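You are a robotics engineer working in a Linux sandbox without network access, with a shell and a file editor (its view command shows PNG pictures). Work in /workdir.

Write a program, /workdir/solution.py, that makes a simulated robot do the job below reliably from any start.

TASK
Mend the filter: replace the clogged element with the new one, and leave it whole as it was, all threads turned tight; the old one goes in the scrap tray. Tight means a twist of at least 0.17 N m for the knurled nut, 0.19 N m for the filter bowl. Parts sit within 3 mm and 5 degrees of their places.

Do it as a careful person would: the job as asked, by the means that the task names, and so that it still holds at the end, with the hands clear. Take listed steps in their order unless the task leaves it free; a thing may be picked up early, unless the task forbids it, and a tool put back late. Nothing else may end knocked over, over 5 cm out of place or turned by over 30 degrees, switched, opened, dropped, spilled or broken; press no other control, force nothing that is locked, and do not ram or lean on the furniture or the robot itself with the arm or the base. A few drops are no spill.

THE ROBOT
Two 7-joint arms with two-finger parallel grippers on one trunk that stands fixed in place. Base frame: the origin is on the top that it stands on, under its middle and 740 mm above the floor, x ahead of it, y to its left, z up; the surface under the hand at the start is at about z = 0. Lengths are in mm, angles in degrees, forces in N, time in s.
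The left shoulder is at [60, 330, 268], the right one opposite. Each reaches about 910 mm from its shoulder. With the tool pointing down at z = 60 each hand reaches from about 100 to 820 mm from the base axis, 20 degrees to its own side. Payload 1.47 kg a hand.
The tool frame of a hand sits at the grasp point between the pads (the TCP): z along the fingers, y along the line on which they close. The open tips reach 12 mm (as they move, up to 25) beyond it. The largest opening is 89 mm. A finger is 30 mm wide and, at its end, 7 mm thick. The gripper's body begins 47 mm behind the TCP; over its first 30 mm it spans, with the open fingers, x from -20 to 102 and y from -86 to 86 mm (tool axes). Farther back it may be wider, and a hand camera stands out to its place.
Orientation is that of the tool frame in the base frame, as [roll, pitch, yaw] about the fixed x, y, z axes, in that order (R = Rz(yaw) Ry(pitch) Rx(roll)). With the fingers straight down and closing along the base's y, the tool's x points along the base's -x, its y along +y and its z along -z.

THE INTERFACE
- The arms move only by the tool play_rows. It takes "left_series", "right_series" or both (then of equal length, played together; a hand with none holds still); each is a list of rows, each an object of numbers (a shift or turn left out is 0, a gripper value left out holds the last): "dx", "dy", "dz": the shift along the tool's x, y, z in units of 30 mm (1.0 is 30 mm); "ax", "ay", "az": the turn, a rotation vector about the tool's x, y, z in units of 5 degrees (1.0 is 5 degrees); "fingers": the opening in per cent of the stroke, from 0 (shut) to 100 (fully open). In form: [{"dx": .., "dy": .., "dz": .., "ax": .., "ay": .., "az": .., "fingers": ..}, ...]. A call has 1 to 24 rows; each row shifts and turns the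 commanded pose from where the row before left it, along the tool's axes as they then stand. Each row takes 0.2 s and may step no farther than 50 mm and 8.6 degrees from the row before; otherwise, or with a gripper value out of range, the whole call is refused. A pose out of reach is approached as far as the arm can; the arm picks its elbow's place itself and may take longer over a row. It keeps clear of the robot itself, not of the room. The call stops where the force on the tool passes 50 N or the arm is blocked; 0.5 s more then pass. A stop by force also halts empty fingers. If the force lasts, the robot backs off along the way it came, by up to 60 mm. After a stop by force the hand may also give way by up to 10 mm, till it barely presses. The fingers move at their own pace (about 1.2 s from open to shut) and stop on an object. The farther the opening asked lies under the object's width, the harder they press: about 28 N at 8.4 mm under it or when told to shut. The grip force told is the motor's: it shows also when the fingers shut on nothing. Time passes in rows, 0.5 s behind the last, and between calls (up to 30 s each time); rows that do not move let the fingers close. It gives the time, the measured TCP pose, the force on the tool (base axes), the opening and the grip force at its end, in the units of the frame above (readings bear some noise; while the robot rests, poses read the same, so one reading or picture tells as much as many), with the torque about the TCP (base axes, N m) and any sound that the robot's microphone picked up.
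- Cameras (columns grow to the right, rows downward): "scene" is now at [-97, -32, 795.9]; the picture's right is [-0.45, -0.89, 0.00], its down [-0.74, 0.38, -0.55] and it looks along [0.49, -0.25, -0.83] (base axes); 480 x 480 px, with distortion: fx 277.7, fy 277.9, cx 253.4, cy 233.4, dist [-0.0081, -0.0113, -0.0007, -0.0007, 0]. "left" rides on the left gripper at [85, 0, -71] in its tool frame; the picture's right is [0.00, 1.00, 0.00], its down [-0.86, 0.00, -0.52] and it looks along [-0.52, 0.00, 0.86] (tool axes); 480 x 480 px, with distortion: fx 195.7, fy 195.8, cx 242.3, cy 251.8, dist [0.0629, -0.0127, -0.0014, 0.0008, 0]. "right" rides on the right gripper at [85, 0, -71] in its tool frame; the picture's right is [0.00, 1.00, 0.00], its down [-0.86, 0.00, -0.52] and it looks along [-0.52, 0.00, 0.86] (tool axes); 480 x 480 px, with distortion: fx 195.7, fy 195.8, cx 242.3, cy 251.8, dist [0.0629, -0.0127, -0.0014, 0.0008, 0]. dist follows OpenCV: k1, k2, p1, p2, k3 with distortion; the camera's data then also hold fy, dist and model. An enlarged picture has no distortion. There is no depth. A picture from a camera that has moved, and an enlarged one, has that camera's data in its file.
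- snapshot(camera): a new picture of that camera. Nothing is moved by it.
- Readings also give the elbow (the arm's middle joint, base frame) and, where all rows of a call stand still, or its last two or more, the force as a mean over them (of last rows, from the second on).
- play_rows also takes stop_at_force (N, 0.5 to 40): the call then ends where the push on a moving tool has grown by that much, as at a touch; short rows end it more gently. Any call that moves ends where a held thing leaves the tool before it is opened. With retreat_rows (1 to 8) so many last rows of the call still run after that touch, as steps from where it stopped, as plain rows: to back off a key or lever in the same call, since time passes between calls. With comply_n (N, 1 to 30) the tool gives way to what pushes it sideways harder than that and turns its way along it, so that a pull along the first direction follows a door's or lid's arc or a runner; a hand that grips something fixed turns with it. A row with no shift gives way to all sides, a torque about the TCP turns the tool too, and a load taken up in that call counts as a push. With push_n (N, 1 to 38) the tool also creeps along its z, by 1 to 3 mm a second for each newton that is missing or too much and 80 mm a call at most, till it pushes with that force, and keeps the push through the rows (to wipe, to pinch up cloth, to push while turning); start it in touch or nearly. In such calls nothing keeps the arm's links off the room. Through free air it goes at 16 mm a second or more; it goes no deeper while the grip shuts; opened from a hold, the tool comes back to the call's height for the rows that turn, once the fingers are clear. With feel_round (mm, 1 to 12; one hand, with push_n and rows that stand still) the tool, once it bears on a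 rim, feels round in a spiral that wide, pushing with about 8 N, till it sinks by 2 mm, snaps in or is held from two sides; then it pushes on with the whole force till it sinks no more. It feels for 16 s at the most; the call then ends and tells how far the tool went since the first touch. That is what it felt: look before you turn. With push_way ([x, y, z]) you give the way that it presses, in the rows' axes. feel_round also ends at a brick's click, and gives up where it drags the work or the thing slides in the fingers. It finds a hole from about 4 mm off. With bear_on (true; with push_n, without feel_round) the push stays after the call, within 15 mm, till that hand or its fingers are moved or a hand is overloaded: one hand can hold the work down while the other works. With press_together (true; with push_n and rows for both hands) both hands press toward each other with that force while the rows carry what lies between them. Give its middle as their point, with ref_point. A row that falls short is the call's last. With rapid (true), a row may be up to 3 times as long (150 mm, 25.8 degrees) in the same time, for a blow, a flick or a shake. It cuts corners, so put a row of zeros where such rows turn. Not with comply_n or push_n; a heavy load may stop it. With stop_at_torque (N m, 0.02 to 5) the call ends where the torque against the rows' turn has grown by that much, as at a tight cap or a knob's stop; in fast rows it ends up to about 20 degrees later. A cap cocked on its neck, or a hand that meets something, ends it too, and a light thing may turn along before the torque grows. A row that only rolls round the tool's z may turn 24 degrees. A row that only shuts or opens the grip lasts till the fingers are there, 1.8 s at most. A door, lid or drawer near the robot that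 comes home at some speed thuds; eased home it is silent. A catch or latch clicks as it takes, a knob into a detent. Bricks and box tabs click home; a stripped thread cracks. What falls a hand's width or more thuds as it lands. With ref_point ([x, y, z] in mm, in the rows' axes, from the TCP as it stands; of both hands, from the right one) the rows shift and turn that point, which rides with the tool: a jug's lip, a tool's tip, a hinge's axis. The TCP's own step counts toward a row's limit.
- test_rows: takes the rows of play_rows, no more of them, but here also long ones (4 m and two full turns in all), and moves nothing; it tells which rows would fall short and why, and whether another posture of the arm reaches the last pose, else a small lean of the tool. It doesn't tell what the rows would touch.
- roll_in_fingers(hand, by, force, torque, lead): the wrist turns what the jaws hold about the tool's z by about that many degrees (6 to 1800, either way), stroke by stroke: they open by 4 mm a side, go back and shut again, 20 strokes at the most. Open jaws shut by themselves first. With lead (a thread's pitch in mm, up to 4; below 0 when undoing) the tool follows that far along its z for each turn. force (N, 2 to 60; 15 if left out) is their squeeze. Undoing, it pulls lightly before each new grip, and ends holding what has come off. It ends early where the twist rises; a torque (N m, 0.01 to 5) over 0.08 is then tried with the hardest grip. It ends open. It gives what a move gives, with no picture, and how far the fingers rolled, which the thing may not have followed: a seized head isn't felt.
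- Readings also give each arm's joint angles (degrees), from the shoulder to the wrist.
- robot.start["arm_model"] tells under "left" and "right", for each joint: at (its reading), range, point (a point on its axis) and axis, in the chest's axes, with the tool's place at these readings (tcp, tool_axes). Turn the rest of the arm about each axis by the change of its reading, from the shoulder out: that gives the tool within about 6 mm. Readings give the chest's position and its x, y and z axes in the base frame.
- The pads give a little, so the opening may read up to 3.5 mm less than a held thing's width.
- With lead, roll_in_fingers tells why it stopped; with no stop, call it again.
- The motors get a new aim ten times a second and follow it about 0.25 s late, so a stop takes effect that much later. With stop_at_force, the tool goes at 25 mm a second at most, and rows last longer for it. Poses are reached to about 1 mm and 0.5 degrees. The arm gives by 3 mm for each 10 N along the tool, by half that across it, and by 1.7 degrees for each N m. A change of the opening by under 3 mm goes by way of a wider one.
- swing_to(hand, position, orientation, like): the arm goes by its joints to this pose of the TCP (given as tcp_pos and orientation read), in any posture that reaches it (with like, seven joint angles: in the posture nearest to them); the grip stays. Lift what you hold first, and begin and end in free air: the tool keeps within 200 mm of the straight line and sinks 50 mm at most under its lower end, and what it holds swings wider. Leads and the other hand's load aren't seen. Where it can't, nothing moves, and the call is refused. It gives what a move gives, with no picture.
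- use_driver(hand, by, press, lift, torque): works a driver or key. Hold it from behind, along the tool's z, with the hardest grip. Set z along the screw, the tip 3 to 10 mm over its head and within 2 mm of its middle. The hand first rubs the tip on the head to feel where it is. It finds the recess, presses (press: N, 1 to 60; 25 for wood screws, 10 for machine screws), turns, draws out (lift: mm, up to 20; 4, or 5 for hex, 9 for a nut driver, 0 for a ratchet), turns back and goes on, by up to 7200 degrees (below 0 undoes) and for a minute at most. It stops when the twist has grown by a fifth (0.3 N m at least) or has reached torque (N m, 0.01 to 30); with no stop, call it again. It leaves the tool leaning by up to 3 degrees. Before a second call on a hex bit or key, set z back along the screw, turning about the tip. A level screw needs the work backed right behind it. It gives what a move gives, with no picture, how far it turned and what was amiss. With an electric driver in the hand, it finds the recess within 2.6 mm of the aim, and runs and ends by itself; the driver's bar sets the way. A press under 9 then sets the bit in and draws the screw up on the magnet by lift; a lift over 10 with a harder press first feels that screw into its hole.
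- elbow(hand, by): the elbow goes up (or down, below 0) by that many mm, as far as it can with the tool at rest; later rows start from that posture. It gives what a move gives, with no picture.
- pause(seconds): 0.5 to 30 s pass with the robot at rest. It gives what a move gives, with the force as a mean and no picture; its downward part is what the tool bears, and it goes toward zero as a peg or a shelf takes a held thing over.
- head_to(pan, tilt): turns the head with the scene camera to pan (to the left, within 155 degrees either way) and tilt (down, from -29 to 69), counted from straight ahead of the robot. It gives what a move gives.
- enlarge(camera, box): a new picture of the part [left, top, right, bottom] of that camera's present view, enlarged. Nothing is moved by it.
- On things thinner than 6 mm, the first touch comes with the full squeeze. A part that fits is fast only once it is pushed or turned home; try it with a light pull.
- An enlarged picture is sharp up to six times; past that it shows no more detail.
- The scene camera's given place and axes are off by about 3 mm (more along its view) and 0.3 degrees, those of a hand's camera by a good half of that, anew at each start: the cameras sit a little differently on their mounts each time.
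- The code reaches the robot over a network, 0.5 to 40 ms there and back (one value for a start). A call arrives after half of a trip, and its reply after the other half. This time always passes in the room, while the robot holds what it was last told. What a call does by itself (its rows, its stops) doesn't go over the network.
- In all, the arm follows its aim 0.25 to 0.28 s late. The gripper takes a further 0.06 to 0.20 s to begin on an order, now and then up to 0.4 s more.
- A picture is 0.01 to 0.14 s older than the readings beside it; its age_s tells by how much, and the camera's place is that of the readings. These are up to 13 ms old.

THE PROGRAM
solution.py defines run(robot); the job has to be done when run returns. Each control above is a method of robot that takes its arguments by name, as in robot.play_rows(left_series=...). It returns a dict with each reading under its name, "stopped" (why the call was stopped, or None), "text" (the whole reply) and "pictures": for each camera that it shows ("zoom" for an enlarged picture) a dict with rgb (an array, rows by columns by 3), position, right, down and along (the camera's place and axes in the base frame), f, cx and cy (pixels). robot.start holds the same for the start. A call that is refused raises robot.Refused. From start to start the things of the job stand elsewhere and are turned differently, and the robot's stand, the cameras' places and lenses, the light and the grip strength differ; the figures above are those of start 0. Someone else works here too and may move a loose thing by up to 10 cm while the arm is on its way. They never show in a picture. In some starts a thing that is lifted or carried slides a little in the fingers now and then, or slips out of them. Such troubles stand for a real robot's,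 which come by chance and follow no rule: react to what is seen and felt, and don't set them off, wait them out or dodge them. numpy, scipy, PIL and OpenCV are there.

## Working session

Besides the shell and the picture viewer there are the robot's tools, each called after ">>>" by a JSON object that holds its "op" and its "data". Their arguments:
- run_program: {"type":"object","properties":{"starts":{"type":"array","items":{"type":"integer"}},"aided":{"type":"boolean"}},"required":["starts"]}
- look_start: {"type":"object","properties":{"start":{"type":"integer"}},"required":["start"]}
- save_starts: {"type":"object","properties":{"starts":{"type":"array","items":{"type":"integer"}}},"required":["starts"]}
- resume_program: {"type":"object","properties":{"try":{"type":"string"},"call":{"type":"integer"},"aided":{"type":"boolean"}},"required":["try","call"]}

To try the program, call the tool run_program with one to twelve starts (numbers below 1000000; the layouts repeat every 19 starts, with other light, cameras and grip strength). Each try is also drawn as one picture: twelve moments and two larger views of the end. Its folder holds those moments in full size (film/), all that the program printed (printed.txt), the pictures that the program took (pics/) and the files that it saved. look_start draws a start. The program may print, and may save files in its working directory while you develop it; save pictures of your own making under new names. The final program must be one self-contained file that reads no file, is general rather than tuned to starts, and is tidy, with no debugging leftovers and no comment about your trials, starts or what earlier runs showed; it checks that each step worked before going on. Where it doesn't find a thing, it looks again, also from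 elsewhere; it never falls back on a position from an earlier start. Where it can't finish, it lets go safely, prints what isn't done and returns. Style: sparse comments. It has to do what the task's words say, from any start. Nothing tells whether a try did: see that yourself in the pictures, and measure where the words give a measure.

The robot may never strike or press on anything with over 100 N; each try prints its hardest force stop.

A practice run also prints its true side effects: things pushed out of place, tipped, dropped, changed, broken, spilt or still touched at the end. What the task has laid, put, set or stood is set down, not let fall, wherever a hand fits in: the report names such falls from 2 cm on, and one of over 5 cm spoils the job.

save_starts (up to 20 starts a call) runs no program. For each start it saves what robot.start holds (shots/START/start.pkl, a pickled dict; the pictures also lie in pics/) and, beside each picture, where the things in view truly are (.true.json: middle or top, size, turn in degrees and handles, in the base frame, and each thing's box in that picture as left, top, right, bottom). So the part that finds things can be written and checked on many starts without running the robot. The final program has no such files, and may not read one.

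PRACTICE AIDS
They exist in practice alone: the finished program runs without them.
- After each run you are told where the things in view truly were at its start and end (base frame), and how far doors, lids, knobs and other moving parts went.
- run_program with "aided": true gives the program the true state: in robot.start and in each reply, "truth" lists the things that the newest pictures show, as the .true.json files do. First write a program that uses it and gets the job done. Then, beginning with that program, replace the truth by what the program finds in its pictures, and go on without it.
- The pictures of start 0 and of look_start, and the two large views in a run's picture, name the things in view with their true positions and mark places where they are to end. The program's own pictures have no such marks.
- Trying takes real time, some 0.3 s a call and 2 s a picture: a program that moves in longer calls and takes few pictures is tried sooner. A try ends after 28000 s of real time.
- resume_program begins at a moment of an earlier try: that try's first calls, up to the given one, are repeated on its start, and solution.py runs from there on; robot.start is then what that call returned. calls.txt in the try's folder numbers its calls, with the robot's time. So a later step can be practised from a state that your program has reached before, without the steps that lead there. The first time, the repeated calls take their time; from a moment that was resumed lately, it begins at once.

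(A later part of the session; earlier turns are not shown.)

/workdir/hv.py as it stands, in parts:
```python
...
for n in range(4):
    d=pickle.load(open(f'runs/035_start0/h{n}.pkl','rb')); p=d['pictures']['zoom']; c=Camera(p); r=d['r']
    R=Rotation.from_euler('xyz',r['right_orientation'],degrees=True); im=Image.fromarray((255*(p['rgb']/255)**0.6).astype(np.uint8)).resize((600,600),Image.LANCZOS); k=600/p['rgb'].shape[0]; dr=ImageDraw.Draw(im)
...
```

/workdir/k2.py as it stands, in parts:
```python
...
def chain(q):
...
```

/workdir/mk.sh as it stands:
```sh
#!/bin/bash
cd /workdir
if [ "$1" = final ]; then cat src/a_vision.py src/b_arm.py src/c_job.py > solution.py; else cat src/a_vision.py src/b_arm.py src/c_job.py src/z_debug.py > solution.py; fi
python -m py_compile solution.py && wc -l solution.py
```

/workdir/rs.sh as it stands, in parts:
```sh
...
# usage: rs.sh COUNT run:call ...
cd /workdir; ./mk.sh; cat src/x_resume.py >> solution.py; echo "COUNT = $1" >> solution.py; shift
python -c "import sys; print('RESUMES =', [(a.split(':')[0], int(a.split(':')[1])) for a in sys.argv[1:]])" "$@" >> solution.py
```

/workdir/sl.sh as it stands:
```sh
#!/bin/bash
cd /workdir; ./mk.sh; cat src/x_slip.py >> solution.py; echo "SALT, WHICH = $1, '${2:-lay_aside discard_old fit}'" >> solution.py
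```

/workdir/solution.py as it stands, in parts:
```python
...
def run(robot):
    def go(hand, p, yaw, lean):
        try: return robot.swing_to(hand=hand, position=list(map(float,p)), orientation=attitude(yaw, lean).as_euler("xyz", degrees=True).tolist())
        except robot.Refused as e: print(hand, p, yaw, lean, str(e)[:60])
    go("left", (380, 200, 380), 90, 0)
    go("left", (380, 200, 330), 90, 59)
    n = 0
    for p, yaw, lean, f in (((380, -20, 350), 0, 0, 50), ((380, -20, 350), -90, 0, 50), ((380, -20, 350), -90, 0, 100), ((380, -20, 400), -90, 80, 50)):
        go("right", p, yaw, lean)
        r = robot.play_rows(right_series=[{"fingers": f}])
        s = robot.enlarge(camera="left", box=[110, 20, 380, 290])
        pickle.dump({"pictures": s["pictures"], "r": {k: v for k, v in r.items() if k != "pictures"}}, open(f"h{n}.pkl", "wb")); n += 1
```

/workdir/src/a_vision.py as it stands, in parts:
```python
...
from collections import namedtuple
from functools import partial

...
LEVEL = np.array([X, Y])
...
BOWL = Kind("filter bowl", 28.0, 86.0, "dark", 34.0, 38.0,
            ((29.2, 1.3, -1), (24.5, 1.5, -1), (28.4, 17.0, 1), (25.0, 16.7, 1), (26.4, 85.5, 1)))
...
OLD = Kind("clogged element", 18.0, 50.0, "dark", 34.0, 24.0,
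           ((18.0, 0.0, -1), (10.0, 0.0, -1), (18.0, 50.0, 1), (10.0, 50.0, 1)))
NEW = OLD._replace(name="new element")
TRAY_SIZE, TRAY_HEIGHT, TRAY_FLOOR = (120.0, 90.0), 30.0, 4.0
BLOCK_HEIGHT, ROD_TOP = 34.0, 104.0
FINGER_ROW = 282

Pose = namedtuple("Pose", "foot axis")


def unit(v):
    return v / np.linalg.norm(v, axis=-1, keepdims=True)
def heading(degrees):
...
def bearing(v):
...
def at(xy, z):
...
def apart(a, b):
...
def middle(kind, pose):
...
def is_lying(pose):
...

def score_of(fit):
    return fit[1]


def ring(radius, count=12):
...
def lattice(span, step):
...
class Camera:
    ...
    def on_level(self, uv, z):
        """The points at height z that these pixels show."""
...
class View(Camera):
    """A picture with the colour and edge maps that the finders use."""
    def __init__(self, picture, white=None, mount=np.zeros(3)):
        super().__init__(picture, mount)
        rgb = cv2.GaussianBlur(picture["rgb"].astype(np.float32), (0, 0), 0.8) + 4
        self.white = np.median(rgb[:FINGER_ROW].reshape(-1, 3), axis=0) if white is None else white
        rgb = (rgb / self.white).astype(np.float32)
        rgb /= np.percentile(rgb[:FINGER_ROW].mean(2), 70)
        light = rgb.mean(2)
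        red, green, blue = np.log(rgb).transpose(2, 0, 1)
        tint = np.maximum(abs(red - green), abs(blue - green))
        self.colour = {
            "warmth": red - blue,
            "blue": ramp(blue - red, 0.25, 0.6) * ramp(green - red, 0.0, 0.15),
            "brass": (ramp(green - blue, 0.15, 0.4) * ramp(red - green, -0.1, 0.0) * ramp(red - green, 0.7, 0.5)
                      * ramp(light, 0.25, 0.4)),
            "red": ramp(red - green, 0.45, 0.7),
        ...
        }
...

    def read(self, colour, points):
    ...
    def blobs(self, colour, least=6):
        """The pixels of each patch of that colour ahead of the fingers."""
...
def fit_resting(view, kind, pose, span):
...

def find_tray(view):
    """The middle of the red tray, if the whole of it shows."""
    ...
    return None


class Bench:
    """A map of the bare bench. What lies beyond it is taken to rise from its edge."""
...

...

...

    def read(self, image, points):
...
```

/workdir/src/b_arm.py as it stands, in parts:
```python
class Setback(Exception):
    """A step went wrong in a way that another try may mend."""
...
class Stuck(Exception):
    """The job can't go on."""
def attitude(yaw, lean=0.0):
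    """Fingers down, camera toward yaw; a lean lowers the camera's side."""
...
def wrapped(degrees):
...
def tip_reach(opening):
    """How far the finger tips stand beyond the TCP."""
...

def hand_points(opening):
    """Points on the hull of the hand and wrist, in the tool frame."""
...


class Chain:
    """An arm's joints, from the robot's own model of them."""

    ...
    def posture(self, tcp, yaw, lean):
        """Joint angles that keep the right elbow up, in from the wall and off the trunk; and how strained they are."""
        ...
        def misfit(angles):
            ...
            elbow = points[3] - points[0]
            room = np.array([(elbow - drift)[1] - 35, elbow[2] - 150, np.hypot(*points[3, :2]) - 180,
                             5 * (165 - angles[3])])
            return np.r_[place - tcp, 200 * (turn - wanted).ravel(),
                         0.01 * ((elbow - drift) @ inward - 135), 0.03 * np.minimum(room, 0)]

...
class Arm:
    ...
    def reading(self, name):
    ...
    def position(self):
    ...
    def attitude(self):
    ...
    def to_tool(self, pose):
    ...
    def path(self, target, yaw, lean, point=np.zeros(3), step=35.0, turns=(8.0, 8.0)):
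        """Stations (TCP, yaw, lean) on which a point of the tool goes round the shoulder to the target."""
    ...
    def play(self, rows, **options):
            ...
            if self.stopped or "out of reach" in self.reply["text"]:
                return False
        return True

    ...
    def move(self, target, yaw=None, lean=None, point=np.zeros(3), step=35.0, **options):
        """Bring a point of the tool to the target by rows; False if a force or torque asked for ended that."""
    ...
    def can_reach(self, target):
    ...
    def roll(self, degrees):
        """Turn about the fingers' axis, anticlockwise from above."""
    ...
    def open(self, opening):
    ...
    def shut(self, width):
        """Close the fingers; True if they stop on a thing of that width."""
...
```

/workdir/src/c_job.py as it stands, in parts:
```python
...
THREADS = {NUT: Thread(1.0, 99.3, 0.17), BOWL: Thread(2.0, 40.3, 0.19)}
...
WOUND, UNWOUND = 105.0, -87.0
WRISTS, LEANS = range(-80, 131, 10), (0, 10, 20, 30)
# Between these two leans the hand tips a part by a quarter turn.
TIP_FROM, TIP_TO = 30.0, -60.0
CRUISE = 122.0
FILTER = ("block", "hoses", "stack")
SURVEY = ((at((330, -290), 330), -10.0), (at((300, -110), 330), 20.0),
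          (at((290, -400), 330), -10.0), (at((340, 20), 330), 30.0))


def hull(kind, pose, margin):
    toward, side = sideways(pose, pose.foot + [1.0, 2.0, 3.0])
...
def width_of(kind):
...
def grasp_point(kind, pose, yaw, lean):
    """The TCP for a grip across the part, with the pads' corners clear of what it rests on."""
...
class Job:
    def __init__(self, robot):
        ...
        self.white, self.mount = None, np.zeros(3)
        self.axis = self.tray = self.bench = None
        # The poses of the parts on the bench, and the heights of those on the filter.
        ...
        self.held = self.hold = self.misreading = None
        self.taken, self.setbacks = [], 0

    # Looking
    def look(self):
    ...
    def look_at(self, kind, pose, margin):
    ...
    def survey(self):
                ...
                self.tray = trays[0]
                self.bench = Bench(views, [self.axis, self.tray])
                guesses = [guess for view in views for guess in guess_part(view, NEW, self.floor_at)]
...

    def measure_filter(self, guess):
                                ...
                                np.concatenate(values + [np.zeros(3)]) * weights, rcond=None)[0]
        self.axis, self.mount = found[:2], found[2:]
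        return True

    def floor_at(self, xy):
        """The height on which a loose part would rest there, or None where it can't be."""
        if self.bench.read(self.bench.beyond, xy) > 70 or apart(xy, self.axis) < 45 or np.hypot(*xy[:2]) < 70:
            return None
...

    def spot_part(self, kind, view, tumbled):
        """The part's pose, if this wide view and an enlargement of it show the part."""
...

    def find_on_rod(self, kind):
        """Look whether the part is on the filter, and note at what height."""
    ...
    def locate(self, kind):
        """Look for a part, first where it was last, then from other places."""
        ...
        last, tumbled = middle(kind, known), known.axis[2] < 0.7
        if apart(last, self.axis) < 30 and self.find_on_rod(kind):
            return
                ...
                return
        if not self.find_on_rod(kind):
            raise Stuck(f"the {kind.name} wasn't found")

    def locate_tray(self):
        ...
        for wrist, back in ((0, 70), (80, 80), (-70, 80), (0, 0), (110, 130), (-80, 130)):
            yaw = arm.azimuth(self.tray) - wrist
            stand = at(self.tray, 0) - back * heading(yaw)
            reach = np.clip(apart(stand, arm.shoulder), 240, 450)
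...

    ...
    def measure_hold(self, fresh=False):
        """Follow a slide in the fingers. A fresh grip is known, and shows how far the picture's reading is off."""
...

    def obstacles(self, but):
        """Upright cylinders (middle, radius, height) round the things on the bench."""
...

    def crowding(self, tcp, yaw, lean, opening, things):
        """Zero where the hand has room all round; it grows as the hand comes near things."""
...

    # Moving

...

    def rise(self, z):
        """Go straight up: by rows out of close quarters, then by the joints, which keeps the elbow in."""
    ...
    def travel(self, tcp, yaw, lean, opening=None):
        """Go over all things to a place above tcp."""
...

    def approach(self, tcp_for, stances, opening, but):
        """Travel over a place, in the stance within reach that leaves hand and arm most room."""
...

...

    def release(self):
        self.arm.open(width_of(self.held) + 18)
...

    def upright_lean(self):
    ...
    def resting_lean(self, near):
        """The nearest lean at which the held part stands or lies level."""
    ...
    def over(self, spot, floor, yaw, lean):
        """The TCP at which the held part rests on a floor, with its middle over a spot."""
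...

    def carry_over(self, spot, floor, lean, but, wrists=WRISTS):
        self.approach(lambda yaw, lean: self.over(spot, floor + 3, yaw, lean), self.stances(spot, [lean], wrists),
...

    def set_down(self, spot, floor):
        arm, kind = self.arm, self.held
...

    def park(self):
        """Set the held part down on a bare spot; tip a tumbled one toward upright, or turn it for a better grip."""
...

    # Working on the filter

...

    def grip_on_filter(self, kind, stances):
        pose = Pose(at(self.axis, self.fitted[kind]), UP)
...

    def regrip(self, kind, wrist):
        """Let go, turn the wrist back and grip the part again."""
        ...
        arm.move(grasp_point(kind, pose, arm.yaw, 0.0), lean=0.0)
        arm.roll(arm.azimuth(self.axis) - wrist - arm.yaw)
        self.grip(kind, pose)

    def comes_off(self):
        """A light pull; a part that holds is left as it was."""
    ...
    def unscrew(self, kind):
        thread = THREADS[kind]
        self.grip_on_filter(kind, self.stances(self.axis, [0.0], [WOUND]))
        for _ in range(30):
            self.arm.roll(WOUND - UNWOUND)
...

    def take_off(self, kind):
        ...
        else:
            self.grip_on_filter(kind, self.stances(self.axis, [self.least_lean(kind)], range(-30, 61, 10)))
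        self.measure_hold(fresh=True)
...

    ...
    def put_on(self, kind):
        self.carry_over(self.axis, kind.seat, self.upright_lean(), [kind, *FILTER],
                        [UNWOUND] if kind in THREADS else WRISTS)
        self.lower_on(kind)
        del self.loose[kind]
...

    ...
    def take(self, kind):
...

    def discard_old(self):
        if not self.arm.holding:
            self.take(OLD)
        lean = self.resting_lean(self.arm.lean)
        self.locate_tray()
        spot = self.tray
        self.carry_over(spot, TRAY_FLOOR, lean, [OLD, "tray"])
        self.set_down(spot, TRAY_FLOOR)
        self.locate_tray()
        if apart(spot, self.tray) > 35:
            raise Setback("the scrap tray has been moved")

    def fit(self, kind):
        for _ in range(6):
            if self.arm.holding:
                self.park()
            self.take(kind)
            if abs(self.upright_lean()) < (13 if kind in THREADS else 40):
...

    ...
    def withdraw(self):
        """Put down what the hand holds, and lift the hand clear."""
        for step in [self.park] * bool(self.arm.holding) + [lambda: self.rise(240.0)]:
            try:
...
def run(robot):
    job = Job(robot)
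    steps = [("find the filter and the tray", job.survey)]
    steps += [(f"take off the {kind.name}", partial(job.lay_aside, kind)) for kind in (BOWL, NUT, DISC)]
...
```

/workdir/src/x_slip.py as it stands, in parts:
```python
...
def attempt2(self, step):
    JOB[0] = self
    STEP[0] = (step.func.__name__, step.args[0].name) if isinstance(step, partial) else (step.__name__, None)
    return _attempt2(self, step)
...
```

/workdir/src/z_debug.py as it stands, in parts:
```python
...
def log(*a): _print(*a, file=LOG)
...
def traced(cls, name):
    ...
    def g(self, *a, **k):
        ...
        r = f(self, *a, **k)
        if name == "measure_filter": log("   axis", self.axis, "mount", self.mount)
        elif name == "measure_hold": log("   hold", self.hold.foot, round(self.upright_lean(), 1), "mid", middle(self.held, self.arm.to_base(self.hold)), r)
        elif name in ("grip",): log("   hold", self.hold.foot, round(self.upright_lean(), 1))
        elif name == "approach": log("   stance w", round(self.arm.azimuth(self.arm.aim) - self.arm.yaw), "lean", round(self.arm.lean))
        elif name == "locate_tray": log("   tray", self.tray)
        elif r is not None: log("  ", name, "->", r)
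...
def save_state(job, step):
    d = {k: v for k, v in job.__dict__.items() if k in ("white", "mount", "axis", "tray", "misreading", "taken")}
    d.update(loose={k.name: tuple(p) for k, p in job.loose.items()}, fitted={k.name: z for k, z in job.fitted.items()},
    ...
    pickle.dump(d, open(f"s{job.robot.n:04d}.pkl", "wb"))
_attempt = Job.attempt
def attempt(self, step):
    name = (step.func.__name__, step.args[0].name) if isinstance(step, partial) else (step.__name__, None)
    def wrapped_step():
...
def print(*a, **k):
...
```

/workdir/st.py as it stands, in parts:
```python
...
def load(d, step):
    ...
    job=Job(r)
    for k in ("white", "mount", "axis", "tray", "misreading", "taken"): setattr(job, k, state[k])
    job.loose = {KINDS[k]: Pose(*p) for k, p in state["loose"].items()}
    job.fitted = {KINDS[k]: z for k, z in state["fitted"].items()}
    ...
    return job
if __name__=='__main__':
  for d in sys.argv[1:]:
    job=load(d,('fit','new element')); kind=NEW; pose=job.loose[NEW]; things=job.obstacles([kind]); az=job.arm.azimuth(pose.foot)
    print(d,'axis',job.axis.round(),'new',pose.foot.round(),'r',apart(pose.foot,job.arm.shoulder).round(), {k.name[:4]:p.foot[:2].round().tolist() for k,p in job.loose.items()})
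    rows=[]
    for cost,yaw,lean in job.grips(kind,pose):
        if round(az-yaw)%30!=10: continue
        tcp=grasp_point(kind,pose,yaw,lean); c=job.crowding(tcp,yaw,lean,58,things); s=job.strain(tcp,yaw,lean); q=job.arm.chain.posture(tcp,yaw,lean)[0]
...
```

View /workdir/pics/m1.png

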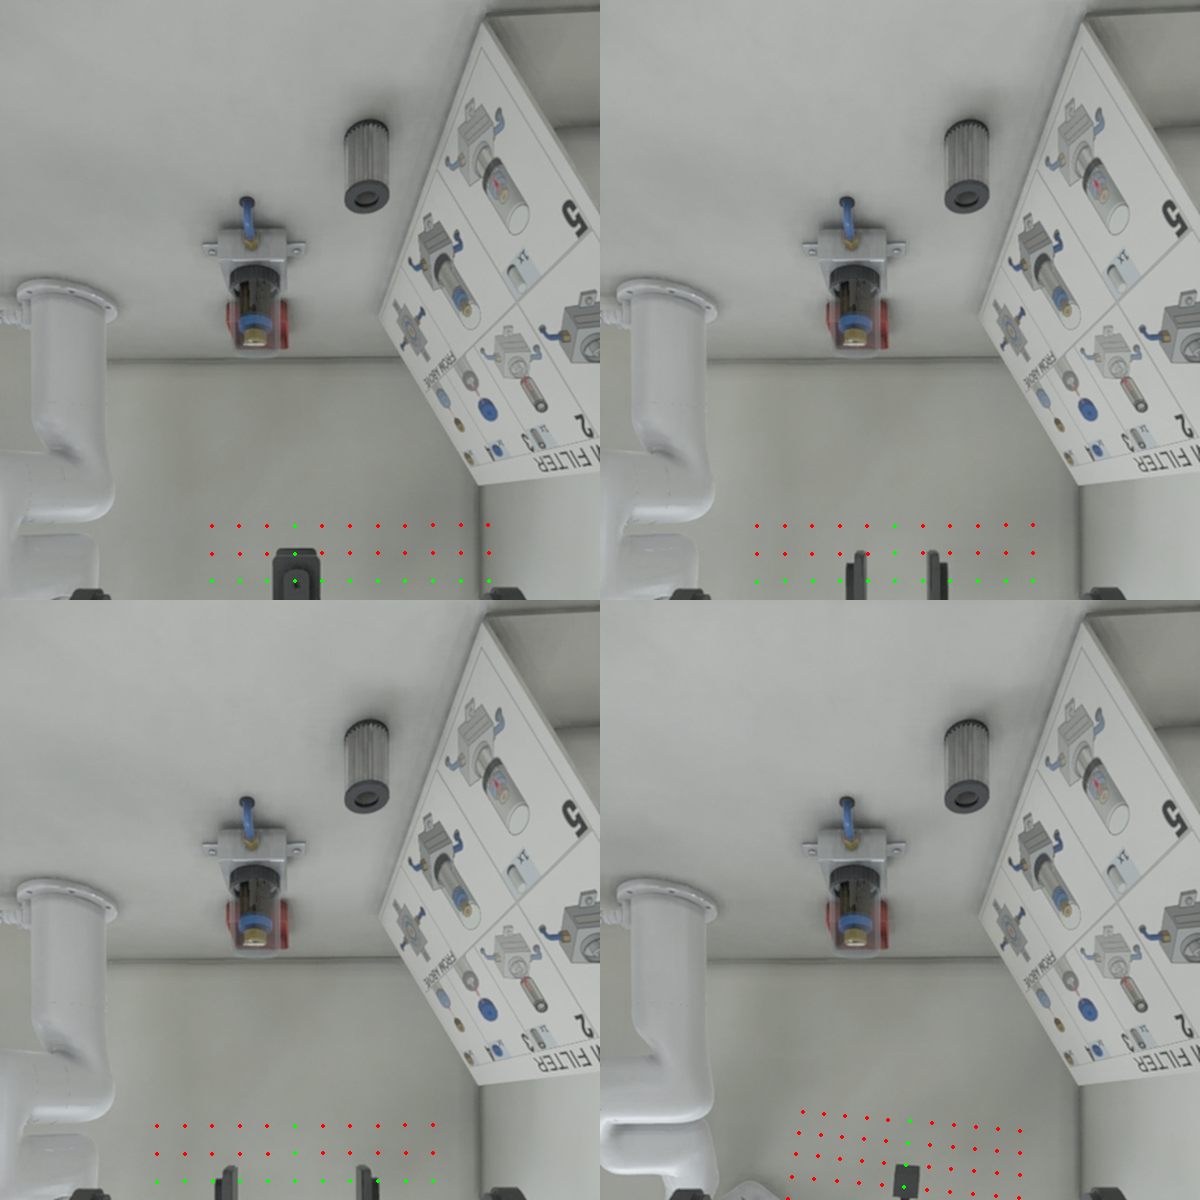

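```bash
cd /workdir && sed -i 's/go("left", (380, 200, 330), 90, 59)/go("left", (380, 220, 480), 90, 59)/; s/(380, -20, 350)/(380, -20, 270)/g; s/(380, -20, 400), -90, 80/(380, 20, 320), -90, 70/; s/go("left", (380, 200, 380), 90, 0)/go("left", (380, 220, 460), 90, 0)/' solution.py && sed -i 's/035_start0/036_start0/' hv.py
```

```text
(no output)
```

>>> {"op": "run_program", "data": {"starts": [0], "aided": true}}

```text
start 0: the program ran to its end; ended at 19 s after 14 calls; force stops 0; side effects: none; picture: runs/036_start0/film.png
truly, at the start (base frame, mm): new element middle [438.0, -54.0, 25.0], turned 176.0 degrees; blue end disc middle [335.0, -205.0, 89.0], turned -90.0 degrees; knurled nut middle [335.0, -205.0, 101.0], turned -90.0 degrees; filter bowl middle [335.0, -205.0, 77.0], turned -90.0 degrees; clogged element middle [335.0, -205.0, 59.0], turned -90.0 degrees; scrap tray top [325.0, -395.0, 4.0], turned -90.0 degrees; scrap tray middle [325.0, -395.0, 15.0], turned -90.0 degrees; leaflet middle [596.0, -171.0, 133.0], turned -88.0 degrees; yellow plug middle [367.0, 199.0, 6.0], turned -180.0 degrees
truly, at the end (base frame, mm): new element middle [438.0, -54.0, 25.0], turned 176.0 degrees; blue end disc middle [335.0, -205.0, 89.0], turned -90.0 degrees; knurled nut middle [335.0, -205.0, 101.0], turned -90.0 degrees; filter bowl middle [335.0, -205.0, 77.0], turned -90.0 degrees; clogged element middle [335.0, -205.0, 59.0], turned -90.0 degrees; scrap tray top [325.0, -395.0, 4.0], turned -90.0 degrees; yellow plug middle [367.0, 199.0, 6.0], turned -180.0 degrees; leaflet middle [596.0, -171.0, 133.0], turned -88.0 degrees; purple plug middle [296.0, 251.0, 7.0], turned -180.0 degrees; green plug middle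 [227.0, 221.0, 6.0], turned 180.0 degrees; blue plug middle [331.0, 299.0, 7.0], turned -180.0 degrees; red plug middle [262.0, 281.0, 6.0], turned 180.0 degrees
```

```bash
cd /workdir && python hv.py
```

```text
(no output)
```

View /workdir/pics/m1.png

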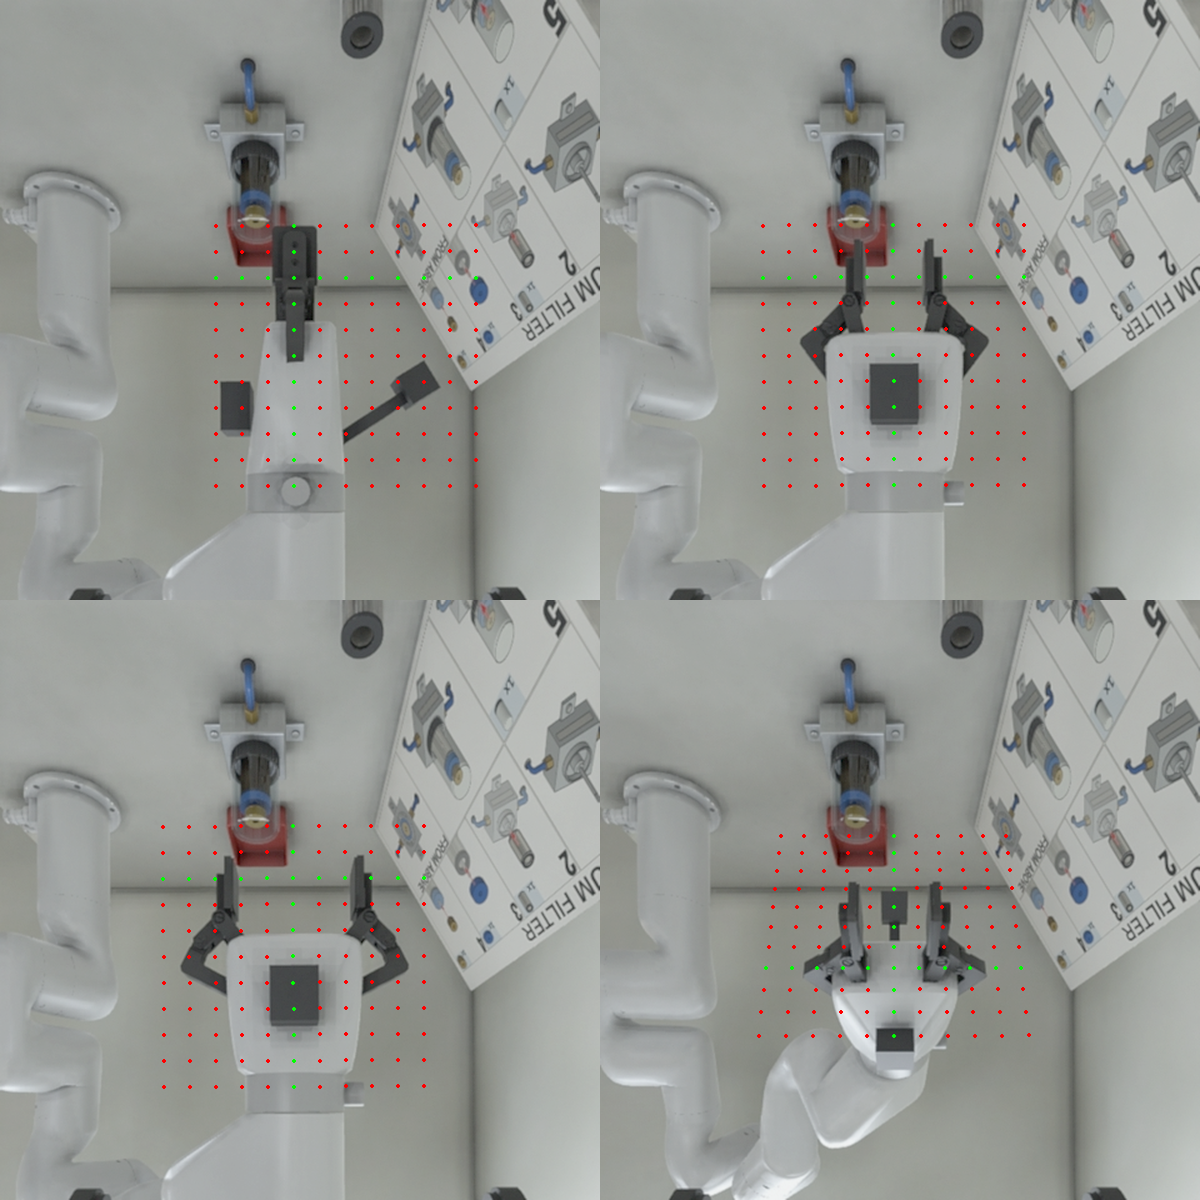

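```bash
cd /workdir && cp -r src src_034 && python - <<'EOF'
def sub(s, old, new, count=1):
    assert s.count(old) >= 1, old
    return s.replace(old, new) if count == 0 else s.replace(old, new, count)
def between(s, a, b, new):
    i = s.index(a); j = s.index(b, i); return s[:i] + new + s[j:]
v=open('src/a_vision.py').read()
v=sub(v,'''BLOCK_HEIGHT, ROD_TOP = 34.0, 104.0
''','''ROD_TOP = 104.0
''')
v=sub(v,'''Pose = namedtuple("Pose", "foot axis")
''','''Pose = namedtuple("Pose", "foot axis")
# An upright box of half that length and width, grown by a radius; with a wall, it is hollow.
Solid = namedtuple("Solid", "centre yaw half radius height wall", defaults=[np.inf])
''')
v=sub(v,'''def score_of(fit):''','''def outside(solid, points):
    """How far the points are outside the solid's outline, seen from above; below 0 inside."""
    axes = np.array([heading(solid.yaw), heading(solid.yaw + 90)])[:, :2]
    off = abs((points[..., :2] - solid.centre[:2]) @ axes.T) - solid.half
    return np.linalg.norm(np.maximum(off, 0), axis=-1) + np.minimum(off.max(-1), 0) - solid.radius


def clearance(solid, points):
    distance = outside(solid, points)
    return np.max([distance, -distance - solid.wall, points[:, 2] - solid.height], axis=0).min()


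def solid_of(kind, pose):
    if is_lying(pose):
        centre = middle(kind, pose)
        return Solid(centre, bearing(pose.axis), (kind.height / 2, kind.radius), 0, centre[2] + kind.radius)
    return Solid(pose.foot, 0, (0, 0), kind.radius, middle(kind, pose)[2] + kind.height / 2)


def score_of(fit):''')
v=sub(v,"np.percentile(rgb[:FINGER_ROW].mean(2), 70)","np.percentile(rgb[:FINGER_ROW].max(2), 70)")
v=between(v,'def find_tray(view):','class Bench:','''def filter_body(view, xy):
    """The filter's block, hoses, lugs, neck and rod; the blue hoses show how it is turned."""
    along, across = np.meshgrid(np.r_[-72:-53:3, 54:73:3], np.r_[-4:5:2])
    yaw = max(range(180), key=lambda a: view.read("blue", at(xy, 17) + along[..., None] * heading(a)
                                                  + across[..., None] * heading(a + 90)).mean())
    return [Solid(xy, yaw, *shape) for shape in (((35, 35), 0, 34), ((75, 0), 8, 26), ((11, 58), 0, 9),
                                                 ((0, 0), 26, 46), ((0, 0), 4, ROD_TOP))]


def find_tray(view):
    """The red tray, if the whole of it shows."""
    for patch in sorted(view.blobs("red", 100), key=len, reverse=True):
        rim = view.on_level(cv2.convexHull(patch.astype(np.int32))[:, 0], TRAY_HEIGHT)
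        centre, sides, yaw = cv2.minAreaRect(rim[:, :2].astype(np.float32))
        if np.allclose(sorted(sides, reverse=True), TRAY_SIZE, atol=22):
            return Solid(np.array(centre), yaw + 90 * (sides[0] < sides[1]), np.divide(TRAY_SIZE, 2), 0, TRAY_HEIGHT, 5)
    return None


''')
open('src/a_vision.py','w').write(v)

a=open('src/b_arm.py').read()
a=between(a,'def hand_points(opening):','class Chain:','''@lru_cache
def hand_points(opening):
    """Points on the fingers, the body, the camera and the wrist, in the tool frame."""
    tip, half = tip_reach(opening), opening / 2
    # Plates from x to x and from y to y, on both sides, at z.
    plates = [(-15, 15, half, half + out, tip - back) for out, back in ((7, 0), (15, 12), (22, 40), (34, 55), (47, 70))]
    plates += [(-20, 30, 0, 52, -47), (75, 102, 0, 15, -66), (-56, -30, 0, 19, -80), (80, 113, 0, 15, -85),
               (38, 80, 0, 6, -97), (-32, 38, 0, 52, -100), (-60, 60, 0, 60, -180), (-65, 65, 0, 65, -250)]
    return np.array([(x, side * y, z) for x0, x1, y0, y1, z in plates for side in (-1, 1)
                     for x in np.linspace(x0, x1, 6) for y in np.linspace(y0, y1, 5)])


''')
a=between(a,'            room = np.array([(elbow - drift)[1]','            return np.r_[place','''            mast = apart(np.linspace(points[3], points[4], 6), (0, 0)).min()
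            room = np.array([(elbow - drift)[1] - 35, elbow[2] - 150, np.hypot(*points[3, :2]) - 180,
                             3 * (mast - 120), 5 * (165 - angles[3])])
''')
open('src/b_arm.py','w').write(a)
v=open('src/a_vision.py').read().replace("from functools import partial","from functools import lru_cache, partial"); open('src/a_vision.py','w').write(v)

c=open('src/c_job.py').read()
c=sub(c,'''WRISTS, LEANS = range(-80, 131, 10), (0, 10, 20, 30)''','''WRISTS, LEANS = range(-130, 151, 10), (0, 10, 20, 30)''')
c=sub(c,'TIP_FROM, TIP_TO = 30.0, -60.0','TIP_FROM, TIP_TO = 40.0, -50.0')
c=sub(c,'''FILTER = ("block", "hoses", "stack")
''','')
c=sub(c,'''(at((290, -400), 330), -10.0), (at((340, 20), 330), 30.0))
''','''(at((290, -400), 330), -10.0), (at((340, 20), 330), 30.0))

Stance = namedtuple("Stance", "cost tcp yaw lean opening")
''')
c=sub(c,"self.axis = self.tray = self.bench = None","self.axis = self.body = self.tray = self.bench = None")
c=sub(c,"        self.taken, self.setbacks = [], 0\n","        # Spots that weren't free, and stances that didn't work.\n        self.taken, self.failed, self.setbacks = [], [], 0\n")
c=sub(c,"Bench(views, [self.axis, self.tray])","Bench(views, [self.axis, self.tray.centre])")
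c=sub(c,'''            return False
        equations, values''','''            return False
        overhead, equations, values''')
c=sub(c,"overhead, equations, values, weights = [], [], []","overhead, equations, values, weights = self.look(), [], [], []")
c=sub(c,'''found[:2], found[2:]
''','''found[:2], found[2:]
        self.body = filter_body(overhead, self.axis)
''')
c=between(c,'        if self.bench.read(self.bench.beyond, xy) > 70','    def spot_part','''        if self.bench.read(self.bench.beyond, xy) > 70 or outside(self.body[0], xy) < 3 or np.hypot(*xy[:2]) < 70:
            return None
        return TRAY_FLOOR if outside(self.tray, xy) < 0 else 0.0

''')
c=sub(c,"yaw = arm.azimuth(self.tray) - wrist\n            stand = at(self.tray, 0)","yaw = arm.azimuth(self.tray.centre) - wrist\n            stand = at(self.tray.centre, 0)")
c=between(c,'    def obstacles(self, but):','    # Moving','''    def crowding(self, stance, things):
        """Zero where the hand has room all round; it grows as the hand comes near things."""
        points = stance.tcp + attitude(stance.yaw, stance.lean).apply(hand_points(stance.opening))
        beyond = self.bench.read(self.bench.beyond, points)
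        gaps = np.array([np.where(beyond > 0, (points[:, 2] - 1.5 * beyond) / 1.8, 99).min()]
                        + [clearance(thing, points) for thing in things])
        failures = sum(apart(stance.tcp, other.tcp) < 30 and abs(stance.yaw - other.yaw) < 25 for other in self.failed)
        return (np.maximum(22 - gaps, 0) ** 2 + 60 * np.maximum(4 - gaps, 0) ** 2).sum() + 2000 * failures

    def strain(self, tcp, yaw, lean):
        return sum(40 * self.arm.chain.posture(place, yaw, lean)[1] ** 2 for place in (tcp, at(tcp, 170)))

    def ranked(self, kind, stances):
        """The three stances for work on the part that leave hand and arm most room."""
        poses = {**self.loose, **{other: Pose(at(self.axis, z), UP) for other, z in self.fitted.items()}}
        things = self.body + [self.tray] + [solid_of(other, pose) for other, pose in poses.items() if other is not kind]
        stances, best = [stance._replace(cost=stance.cost + self.crowding(stance, things)) for stance in stances], []
        for stance in sorted(stances, key=attrgetter("cost")):
            if len(best) > 2 and stance.cost > best[2].cost:
                break
            if not any(stance[2:4] == other[2:4] and apart(stance.tcp, other.tcp) < 20 for other in best):
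                best.append(stance._replace(cost=stance.cost + self.strain(*stance[1:4])))
                best.sort(key=attrgetter("cost"))
        return best[:3]

    def bearings(self, xy, leans, wrists=WRISTS):
        """Yaws and leans for work at a place, each with a cost."""
        azimuth = self.arm.azimuth(xy)
        return [(0.2 * abs(wrist - 10) + 3 * abs(lean - leans[0]) + 4 * max(-80 - wrist, wrist - 130, 0),
                 azimuth - wrist, lean) for lean in leans for wrist in wrists]

    def grip_bearings(self, kind, pose):
        """The yaws and leans for gripping a loose part; those from which it can be stood up cost least."""
        if is_lying(pose):
            azimuth, found = self.arm.azimuth(pose.foot), []
            for way in (1, -1):
                wrist = wrapped(azimuth - bearing(way * pose.axis))
                if WRISTS[0] <= wrist <= WRISTS[-1]:
                    found += [(500 + 3 * lean, azimuth - wrist, lean) for lean in LEANS]
                    found += [(0, azimuth - wrist, TIP_FROM)] * (kind is not OLD and (way > 0 or kind not in THREADS))
            return found
        if pose.axis[2] < 0:
            return self.bearings(pose.foot, [TIP_FROM]) + [(500 + cost, *rest) for cost, *rest in
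                                                           self.bearings(pose.foot, LEANS)]
        if kind in THREADS:
            return [(cost + 10 * lean, yaw, lean) for cost, yaw, lean in self.bearings(pose.foot, LEANS)]
        return self.bearings(pose.foot, [lean for lean in LEANS if lean >= self.least_lean(kind)])

    def gripping(self, kind, pose, bearings):
        """Stances for a grip; where room is short the fingers open less, and take the part off their middle."""
        return [Stance(cost + extra, grasp_point(kind, pose, yaw, lean) + shift * heading(yaw), yaw, lean,
                       width_of(kind) + slack) for cost, yaw, lean in bearings
                for extra, slack, shift in ((0, 22, 0), (400, 11, 0), (700, 11, 7), (700, 11, -7))]

    def placing(self, spot, floor, lean, wrists=WRISTS):
        return [Stance(cost, self.over(spot, floor + 3, yaw, lean), yaw, lean, width_of(self.held) + 18)
                for cost, yaw, lean in self.bearings(spot, [lean], wrists)]

    def least_lean(self, kind):
        """The old element is gripped with the lean that the arm needs to reach down into the tray."""
        if kind is not OLD:
            return 0
        place = at(self.tray.centre, 40)
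        return min(LEANS, key=lambda lean: 3 * lean + self.strain(place, self.arm.azimuth(place), lean))

    def choose_spot(self, kind, lean, wrists):
        """A bare place on the bench, near the filter, with room for the hand."""
        spots = lattice(400, 10) @ LEVEL + at(self.axis, 0)
        reach = apart(spots, self.arm.shoulder)
        cost = apart(spots, self.axis) + 20 * np.maximum(kind.radius + 30 - self.bench.read(self.bench.room, spots), 0)
        cost += 5 * (np.maximum(300 - reach, 0) + np.maximum(reach - 460, 0) + np.maximum(170 - spots[:, 0], 0))
        cost += 5 * np.maximum(self.axis[1] + 60 - spots[:, 1], 0)
        cost += 0.5 * self.bench.read(self.bench.beyond, spots[:, None] + ring(110)).mean(1)
        others = [(self.axis, 230 if kind is BOWL else 140), (self.tray.centre, 130)] + [(xy, 70) for xy in self.taken]
        others += [(pose.foot, 125 if BOWL in (kind, other) else 80) for other, pose in self.loose.items()
                   if other is not kind]
        for xy, distance in others:
            cost += 6 * np.maximum(distance - apart(spots, xy), 0)
        best = []
        while len(best) < 8 and cost.min() < min(best, key=score_of, default=(None, np.inf))[1]:
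            spot = spots[np.argmin(cost)]
            best.append((spot, cost.min() + self.ranked(kind, self.placing(spot, 0.0, lean, wrists))[0].cost))
            cost[apart(spots, spot) < 55] = np.inf
        return min(best, key=score_of)[0]

''')
c=between(c,'    def approach(self, tcp_for','    def release(self):','''    def approach(self, kind, stances):
        """Travel over the best of the stances that is within reach."""
        for self.stance in self.ranked(kind, stances):
            _, tcp, yaw, lean, opening = self.stance
            try:
                self.travel(tcp, yaw, lean, None if self.arm.holding else opening)
                if self.arm.can_reach(tcp):
                    return
            except self.robot.Refused:
                pass
            self.failed.append(self.stance)
        raise Setback(f"the arm doesn't reach the place for the {kind.name}")

    def sink(self, target, kind):
        if not self.arm.move(target, step=5.0, stop_at_force=8.0) and self.arm.position[2] > target[2] + 3:
            self.failed.append(self.stance)
            raise Setback(f"the hand met something at the {kind.name}")

    def grip(self, kind, pose, tcp):
        """From above the part, go down round it and shut the fingers."""
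        arm, opening = self.arm, self.arm.reading("opening")
        self.sink(tcp, kind)
        if not arm.shut(width_of(kind)):
            arm.open(opening)
            raise Setback(f"the fingers missed the {kind.name}")
        foot, axis = arm.to_tool(pose)
        self.held, self.hold = kind, Pose(foot * [1, 0, 1], unit(axis * [1, 0, 1]))
        self.misreading = np.zeros((2, 3))

    def pick_up(self, kind):
        arm, pose = self.arm, self.loose[kind]
        self.approach(kind, self.gripping(kind, pose, self.grip_bearings(kind, pose)))
        self.sink(self.stance.tcp + (kind.bite + 25) * UP, kind)
        seen, score = fit_resting(self.look_at(kind, pose, 13), kind, pose, 7)
        if score < 0.45 or abs(seen.axis @ pose.axis) < 0.99:
            raise Setback(f"the {kind.name} isn't where it was")
        self.loose[kind], tcp = seen, self.stance.tcp + middle(kind, seen) - middle(kind, pose)
        arm.move(at(tcp, arm.aim[2]))
        self.grip(kind, seen, tcp)
        self.measure_hold(fresh=True)

''')
c=sub(c,"        self.taken, self.failed, self.setbacks = [], [], 0\n","        self.taken, self.failed, self.stance, self.setbacks = [], [], None, 0\n")
c=between(c,'    def carry_over(','    def set_down','')
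c=between(c,'    def park(self):','    # Working on the filter','''    def park(self, tip=True):
        """Set the held part down on a bare spot; tip a tumbled one toward upright, or turn it for a better grip."""
        arm, kind = self.arm, self.held
        lean, wrists = self.resting_lean(arm.lean), WRISTS
        tumble = wrapped(lean - self.upright_lean())
        if tip and abs(tumble) > 45 and lean > TIP_FROM - 8 and (abs(tumble + 90) > 45 or kind not in THREADS):
            lean -= TIP_FROM - TIP_TO
        elif 45 < abs(tumble) < 135:
            wrists = (-80, -70, 100, 110)
        patch = np.vstack([ring(radius, 16) for radius in np.linspace(4, kind.radius + 12, 5)])
        for _ in range(4):
            spot = self.choose_spot(kind, lean, wrists)
            yaw = arm.azimuth(spot) - 50
            self.travel(spot - 55 * heading(yaw), yaw, max(arm.lean, 0.0))
            if self.look().read("plain", spot + patch).mean() > 0.85:
                self.approach(kind, self.placing(spot, 0.0, lean, wrists))
                return self.set_down(spot, 0.0)
            self.taken.append(spot)
        raise Stuck(f"there is no free place for the {kind.name}")

''')
c=between(c,'    def grip_on_filter(','    def regrip','''    def grip_on_filter(self, kind, lean, wrists):
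        pose = Pose(at(self.axis, self.fitted[kind]), UP)
        self.approach(kind, [Stance(cost, grasp_point(kind, pose, yaw, lean), yaw, lean, width_of(kind) + 22)
                             for cost, yaw, lean in self.bearings(self.axis, [lean], wrists)])
        self.grip(kind, pose, self.stance.tcp)

''')
c=sub(c,'''        arm.roll(arm.azimuth(self.axis) - wrist - arm.yaw)
        self.grip(kind, pose)''','''        arm.roll(arm.azimuth(self.axis) - wrist - arm.yaw)
        self.grip(kind, pose, arm.aim)''')
c=sub(c,'''        self.grip_on_filter(kind, self.stances(self.axis, [0.0], [WOUND]))
''','''        self.grip_on_filter(kind, 0.0, [WOUND])
        if self.fitted[kind] > kind.seat + 3 and self.comes_off():
            return
''')
c=sub(c,"self.grip_on_filter(kind, self.stances(self.axis, [self.least_lean(kind)], range(-30, 61, 10)))","self.grip_on_filter(kind, self.least_lean(kind), range(-30, 61, 10))")
c=sub(c,'''        self.carry_over(self.axis, kind.seat, self.upright_lean(), [kind, *FILTER],
                        [UNWOUND] if kind in THREADS else WRISTS)
''','''        wrists = [UNWOUND] if kind in THREADS else WRISTS
        self.approach(kind, self.placing(self.axis, kind.seat, self.upright_lean(), wrists))
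''')
c=between(c,'    def discard_old(self):','    def fit(self','''    def discard_old(self):
        if not self.arm.holding:
            if self.setbacks > 5 and OLD not in self.fitted:
                self.locate(OLD)
                if OLD in self.loose and outside(self.tray, middle(OLD, self.loose[OLD])) < -15:
                    return
            self.take(OLD)
        lean = self.resting_lean(self.arm.lean)
        self.locate_tray()
        spot = self.tray.centre
        self.approach(OLD, self.placing(spot, TRAY_FLOOR, lean))
        self.set_down(spot, TRAY_FLOOR)
        self.locate_tray()
        if outside(self.tray, spot) > -15:
            raise Setback("the scrap tray has been moved")

''')
c=sub(c,"for step in [self.park] * bool(self.arm.holding) + [lambda: self.rise(240.0)]:","for step in [partial(self.park, tip=False)] * bool(self.arm.holding) + [partial(self.rise, 240.0)]:")
open('src/c_job.py','w').write(c)
v=open('src/a_vision.py').read().replace("from functools import lru_cache, partial\n","from functools import lru_cache, partial\nfrom operator import attrgetter\n"); open('src/a_vision.py','w').write(v)

z=open('src/z_debug.py').read()
z=z.replace('("white", "mount", "axis", "tray", "misreading", "taken")}','("white", "mount", "axis", "misreading", "taken")}\n    d.update(tray=job.tray and tuple(job.tray), body=job.body and [tuple(b) for b in job.body])')
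z=z.replace('name = (step.func.__name__, step.args[0].name) if isinstance(step, partial) else (step.__name__, None)','name = step_name(step)').replace("_attempt = Job.attempt\n","_attempt = Job.attempt\ndef step_name(step): return (step.func.__name__, getattr((step.args + (0,))[0], 'name', None)) if isinstance(step, partial) else (step.__name__, None)\n")
z=z.replace('log("   stance w", round(self.arm.azimuth(self.arm.aim) - self.arm.yaw), "lean", round(self.arm.lean))','log("   stance w", round(self.arm.azimuth(self.arm.aim) - self.arm.yaw), "lean", round(self.arm.lean), "cost", round(self.stance.cost), "open", self.stance.opening)')
z=z.replace('log("   axis", self.axis, "mount", self.mount)','log("   axis", self.axis, "mount", self.mount, "yaw", self.body and self.body[0].yaw)').replace('log("   tray", self.tray)','log("   tray", self.tray[:2])')
open('src/z_debug.py','w').write(z)
x=open('src/x_slip.py').read().replace('STEP[0] = (step.func.__name__, step.args[0].name) if isinstance(step, partial) else (step.__name__, None)','STEP[0] = step_name(step)'); open('src/x_slip.py','w').write(x)
UP='''    for k in ("white", "mount", "axis", "misreading", "taken"): setattr(job, k, state[k])
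    job.tray = Solid(*state["tray"]) if "body" in state else Solid(state["tray"], 90, np.array([60, 45]), 0, 30, 5)
    job.body = [Solid(*b) for b in state["body"]] if "body" in state else [Solid(job.axis, 90, *shape) for shape in (((35, 35), 0, 34), ((75, 0), 8, 26), ((11, 58), 0, 9), ((0, 0), 26, 46), ((0, 0), 4, ROD_TOP))]
'''
for f in ('src/x_resume.py','st.py'):
    x=open(f).read().replace('''    for k in ("white", "mount", "axis", "tray", "misreading", "taken"): setattr(job, k, state[k])\n''',UP); open(f,'w').write(x)
x=open('st.py').read(); x=x[:x.index("if __name__")]+'''if __name__=='__main__':
  import time
  for d in sys.argv[1:]:
    job=load(d,('fit','new element')); kind=NEW; pose=job.loose[NEW]; az=job.arm.azimuth(pose.foot); t=time.time()
    r=job.ranked(kind,job.gripping(kind,pose,job.grip_bearings(kind,pose)))
    print(d,'new',pose.foot.round(),'%.1fs'%(time.time()-t),[(round(s.cost),round(az-s.yaw),s.lean,s.opening,round(job.arm.chain.posture(*s[1:4])[0][3])) for s in r])
'''; open('st.py','w').write(x)
EOF
./mk.sh final; python -m pyflakes solution.py; python st.py 023_start{11,13,2,1,9,15,17,18,3,14}; python t6.py 2>&1 | tail -5; python - <<'EOF'
import sys; sys.path.insert(0,'/workdir')
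import pickle,glob,numpy as np
from solution import *
for f,ax in (('034_start5/p0215',(285,-155)),('034_start4/p0212',(335,-205))):
    v=View(list(pickle.load(open(f'/workdir/runs/{f}.pkl','rb'))['pictures'].values())[0]); print(filter_body(v,np.array(ax,float))[0].yaw)
for f in sorted(glob.glob('/workdir/runs/034_start8/p000*.pkl'))[:2]+['/workdir/runs/034_start8/p0346.pkl']:
    print(find_tray(View(list(pickle.load(open(f,'rb'))['pictures'].values())[0])))
w=View(list(pickle.load(open('/workdir/runs/034_start8/p0346.pkl','rb'))['pictures'].values())[0]).white
print(fit_resting(View(list(pickle.load(open('/workdir/runs/034_start8/p0352.pkl','rb'))['pictures'].values())[0],w),OLD,Pose(at((325,-347),4),UP),7))
EOF
```

```text
1266 solution.py
023_start11 new [ 175. -203.    0.] 7.8s [(74, 30, 20, 58.0, 168), (81, 40, 20, 58.0, 169), (88, -10, 20, 58.0, 168)]
023_start13 new [ 174. -180.    0.] 5.5s [(66, 10, 20, 58.0, 165), (68, 20, 20, 58.0, 165), (72, 0, 20, 58.0, 165)]
023_start2 new [  90. -163.    0.] 2.1s [(132, 60, 30, 58.0, 166), (151, 70, 30, 58.0, 168), (187, 50, 30, 58.0, 164)]
023_start1 new [ 114. -224.    0.] 1.8s [(335, 20, 30, 58.0, 169), (353, 30, 30, 58.0, 170), (556, 10, 30, 58.0, 169)]
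023_start9 new [ 189. -320.    0.] 8.6s [(95, 10, 30, 58.0, 167), (97, 0, 30, 58.0, 167), (102, -10, 30, 58.0, 168)]
023_start15 new [ 222. -244.    0.] 7.4s [(213, 60, 20, 58.0, 169), (217, 60, 30, 58.0, 163), (265, 70, 20, 58.0, 171)]
023_start17 new [ 221. -289.    0.] 7.1s [(71, 10, 20, 58.0, 168), (74, 0, 20, 58.0, 168), (74, 20, 20, 58.0, 168)]
023_start18 new [ 391. -229.    0.] 1.6s [(165025, -130, 30, 47.0, 163), (171281, 150, 30, 47.0, 165), (174298, -130, 20, 47.0, 163)]
023_start3 new [ 192. -162.    0.] 5.2s [(50, 20, 10, 58.0, 168), (51, 10, 10, 58.0, 168), (51, 30, 10, 58.0, 168)]
023_start14 new [ 362. -102.    0.] 1.2s [(2, 0, 0, 58.0, 145), (4, -10, 0, 58.0, 145), (6, -20, 0, 58.0, 145)]
start5 knurled  280 F -> F 0.94 err 1.6 rank [0] [('blue ', 'L', 0.5)] 
start6 filter b 264 L -> L 0.58 err 2.7 rank [0] [] 
start8 filter b 272 L -> L 0.57 err 3.3 rank [0] [] 
start10 knurled  339 L -> U 0.48 err 1.1 rank [0] [] BAD
65 ok
90
91
Solid(centre=array([ 327.90716553, -347.65203857]), yaw=89.72175598144531, half=array([60., 45.]), radius=0, height=30.0, wall=5)
Solid(centre=array([ 323.02545166, -349.1668396 ]), yaw=89.92945098876953, half=array([60., 45.]), radius=0, height=30.0, wall=5)
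(Pose(foot=array([ 326.47501893, -349.7236912 ,    4.        ]), axis=array([0., 0., 1.])), np.float64(0.8469864500163945))
python3.13: No module named pyflakes
```

```bash
cd /workdir && python - <<'EOF'
def sub(s, old, new):
    assert s.count(old) == 1, old
    return s.replace(old, new)
c=open('src/c_job.py').read()
c=sub(c,"if apart(last, self.axis) < 30 and self.find_on_rod(kind):","if kind is self.held and apart(last, self.axis) < 30 and self.find_on_rod(kind):")
c=sub(c,"""        if not self.find_on_rod(kind):
            raise Stuck(f"the {kind.name} wasn't found")""","""        if kind is not self.held or not self.find_on_rod(kind):
            raise Stuck(f"the {kind.name} wasn't found")""")
c=sub(c,'''steps = [("find the filter and the tray", job.survey)]''','''steps = [("find the filter and the tray", job.survey), ("find the new element", partial(job.locate, NEW))]''')
open('src/c_job.py','w').write(c)
EOF
./mk.sh final; python t6.py 2>&1 | grep -c BAD; ./sl.sh 0
```

```text
1266 solution.py
1
1350 solution.py
```

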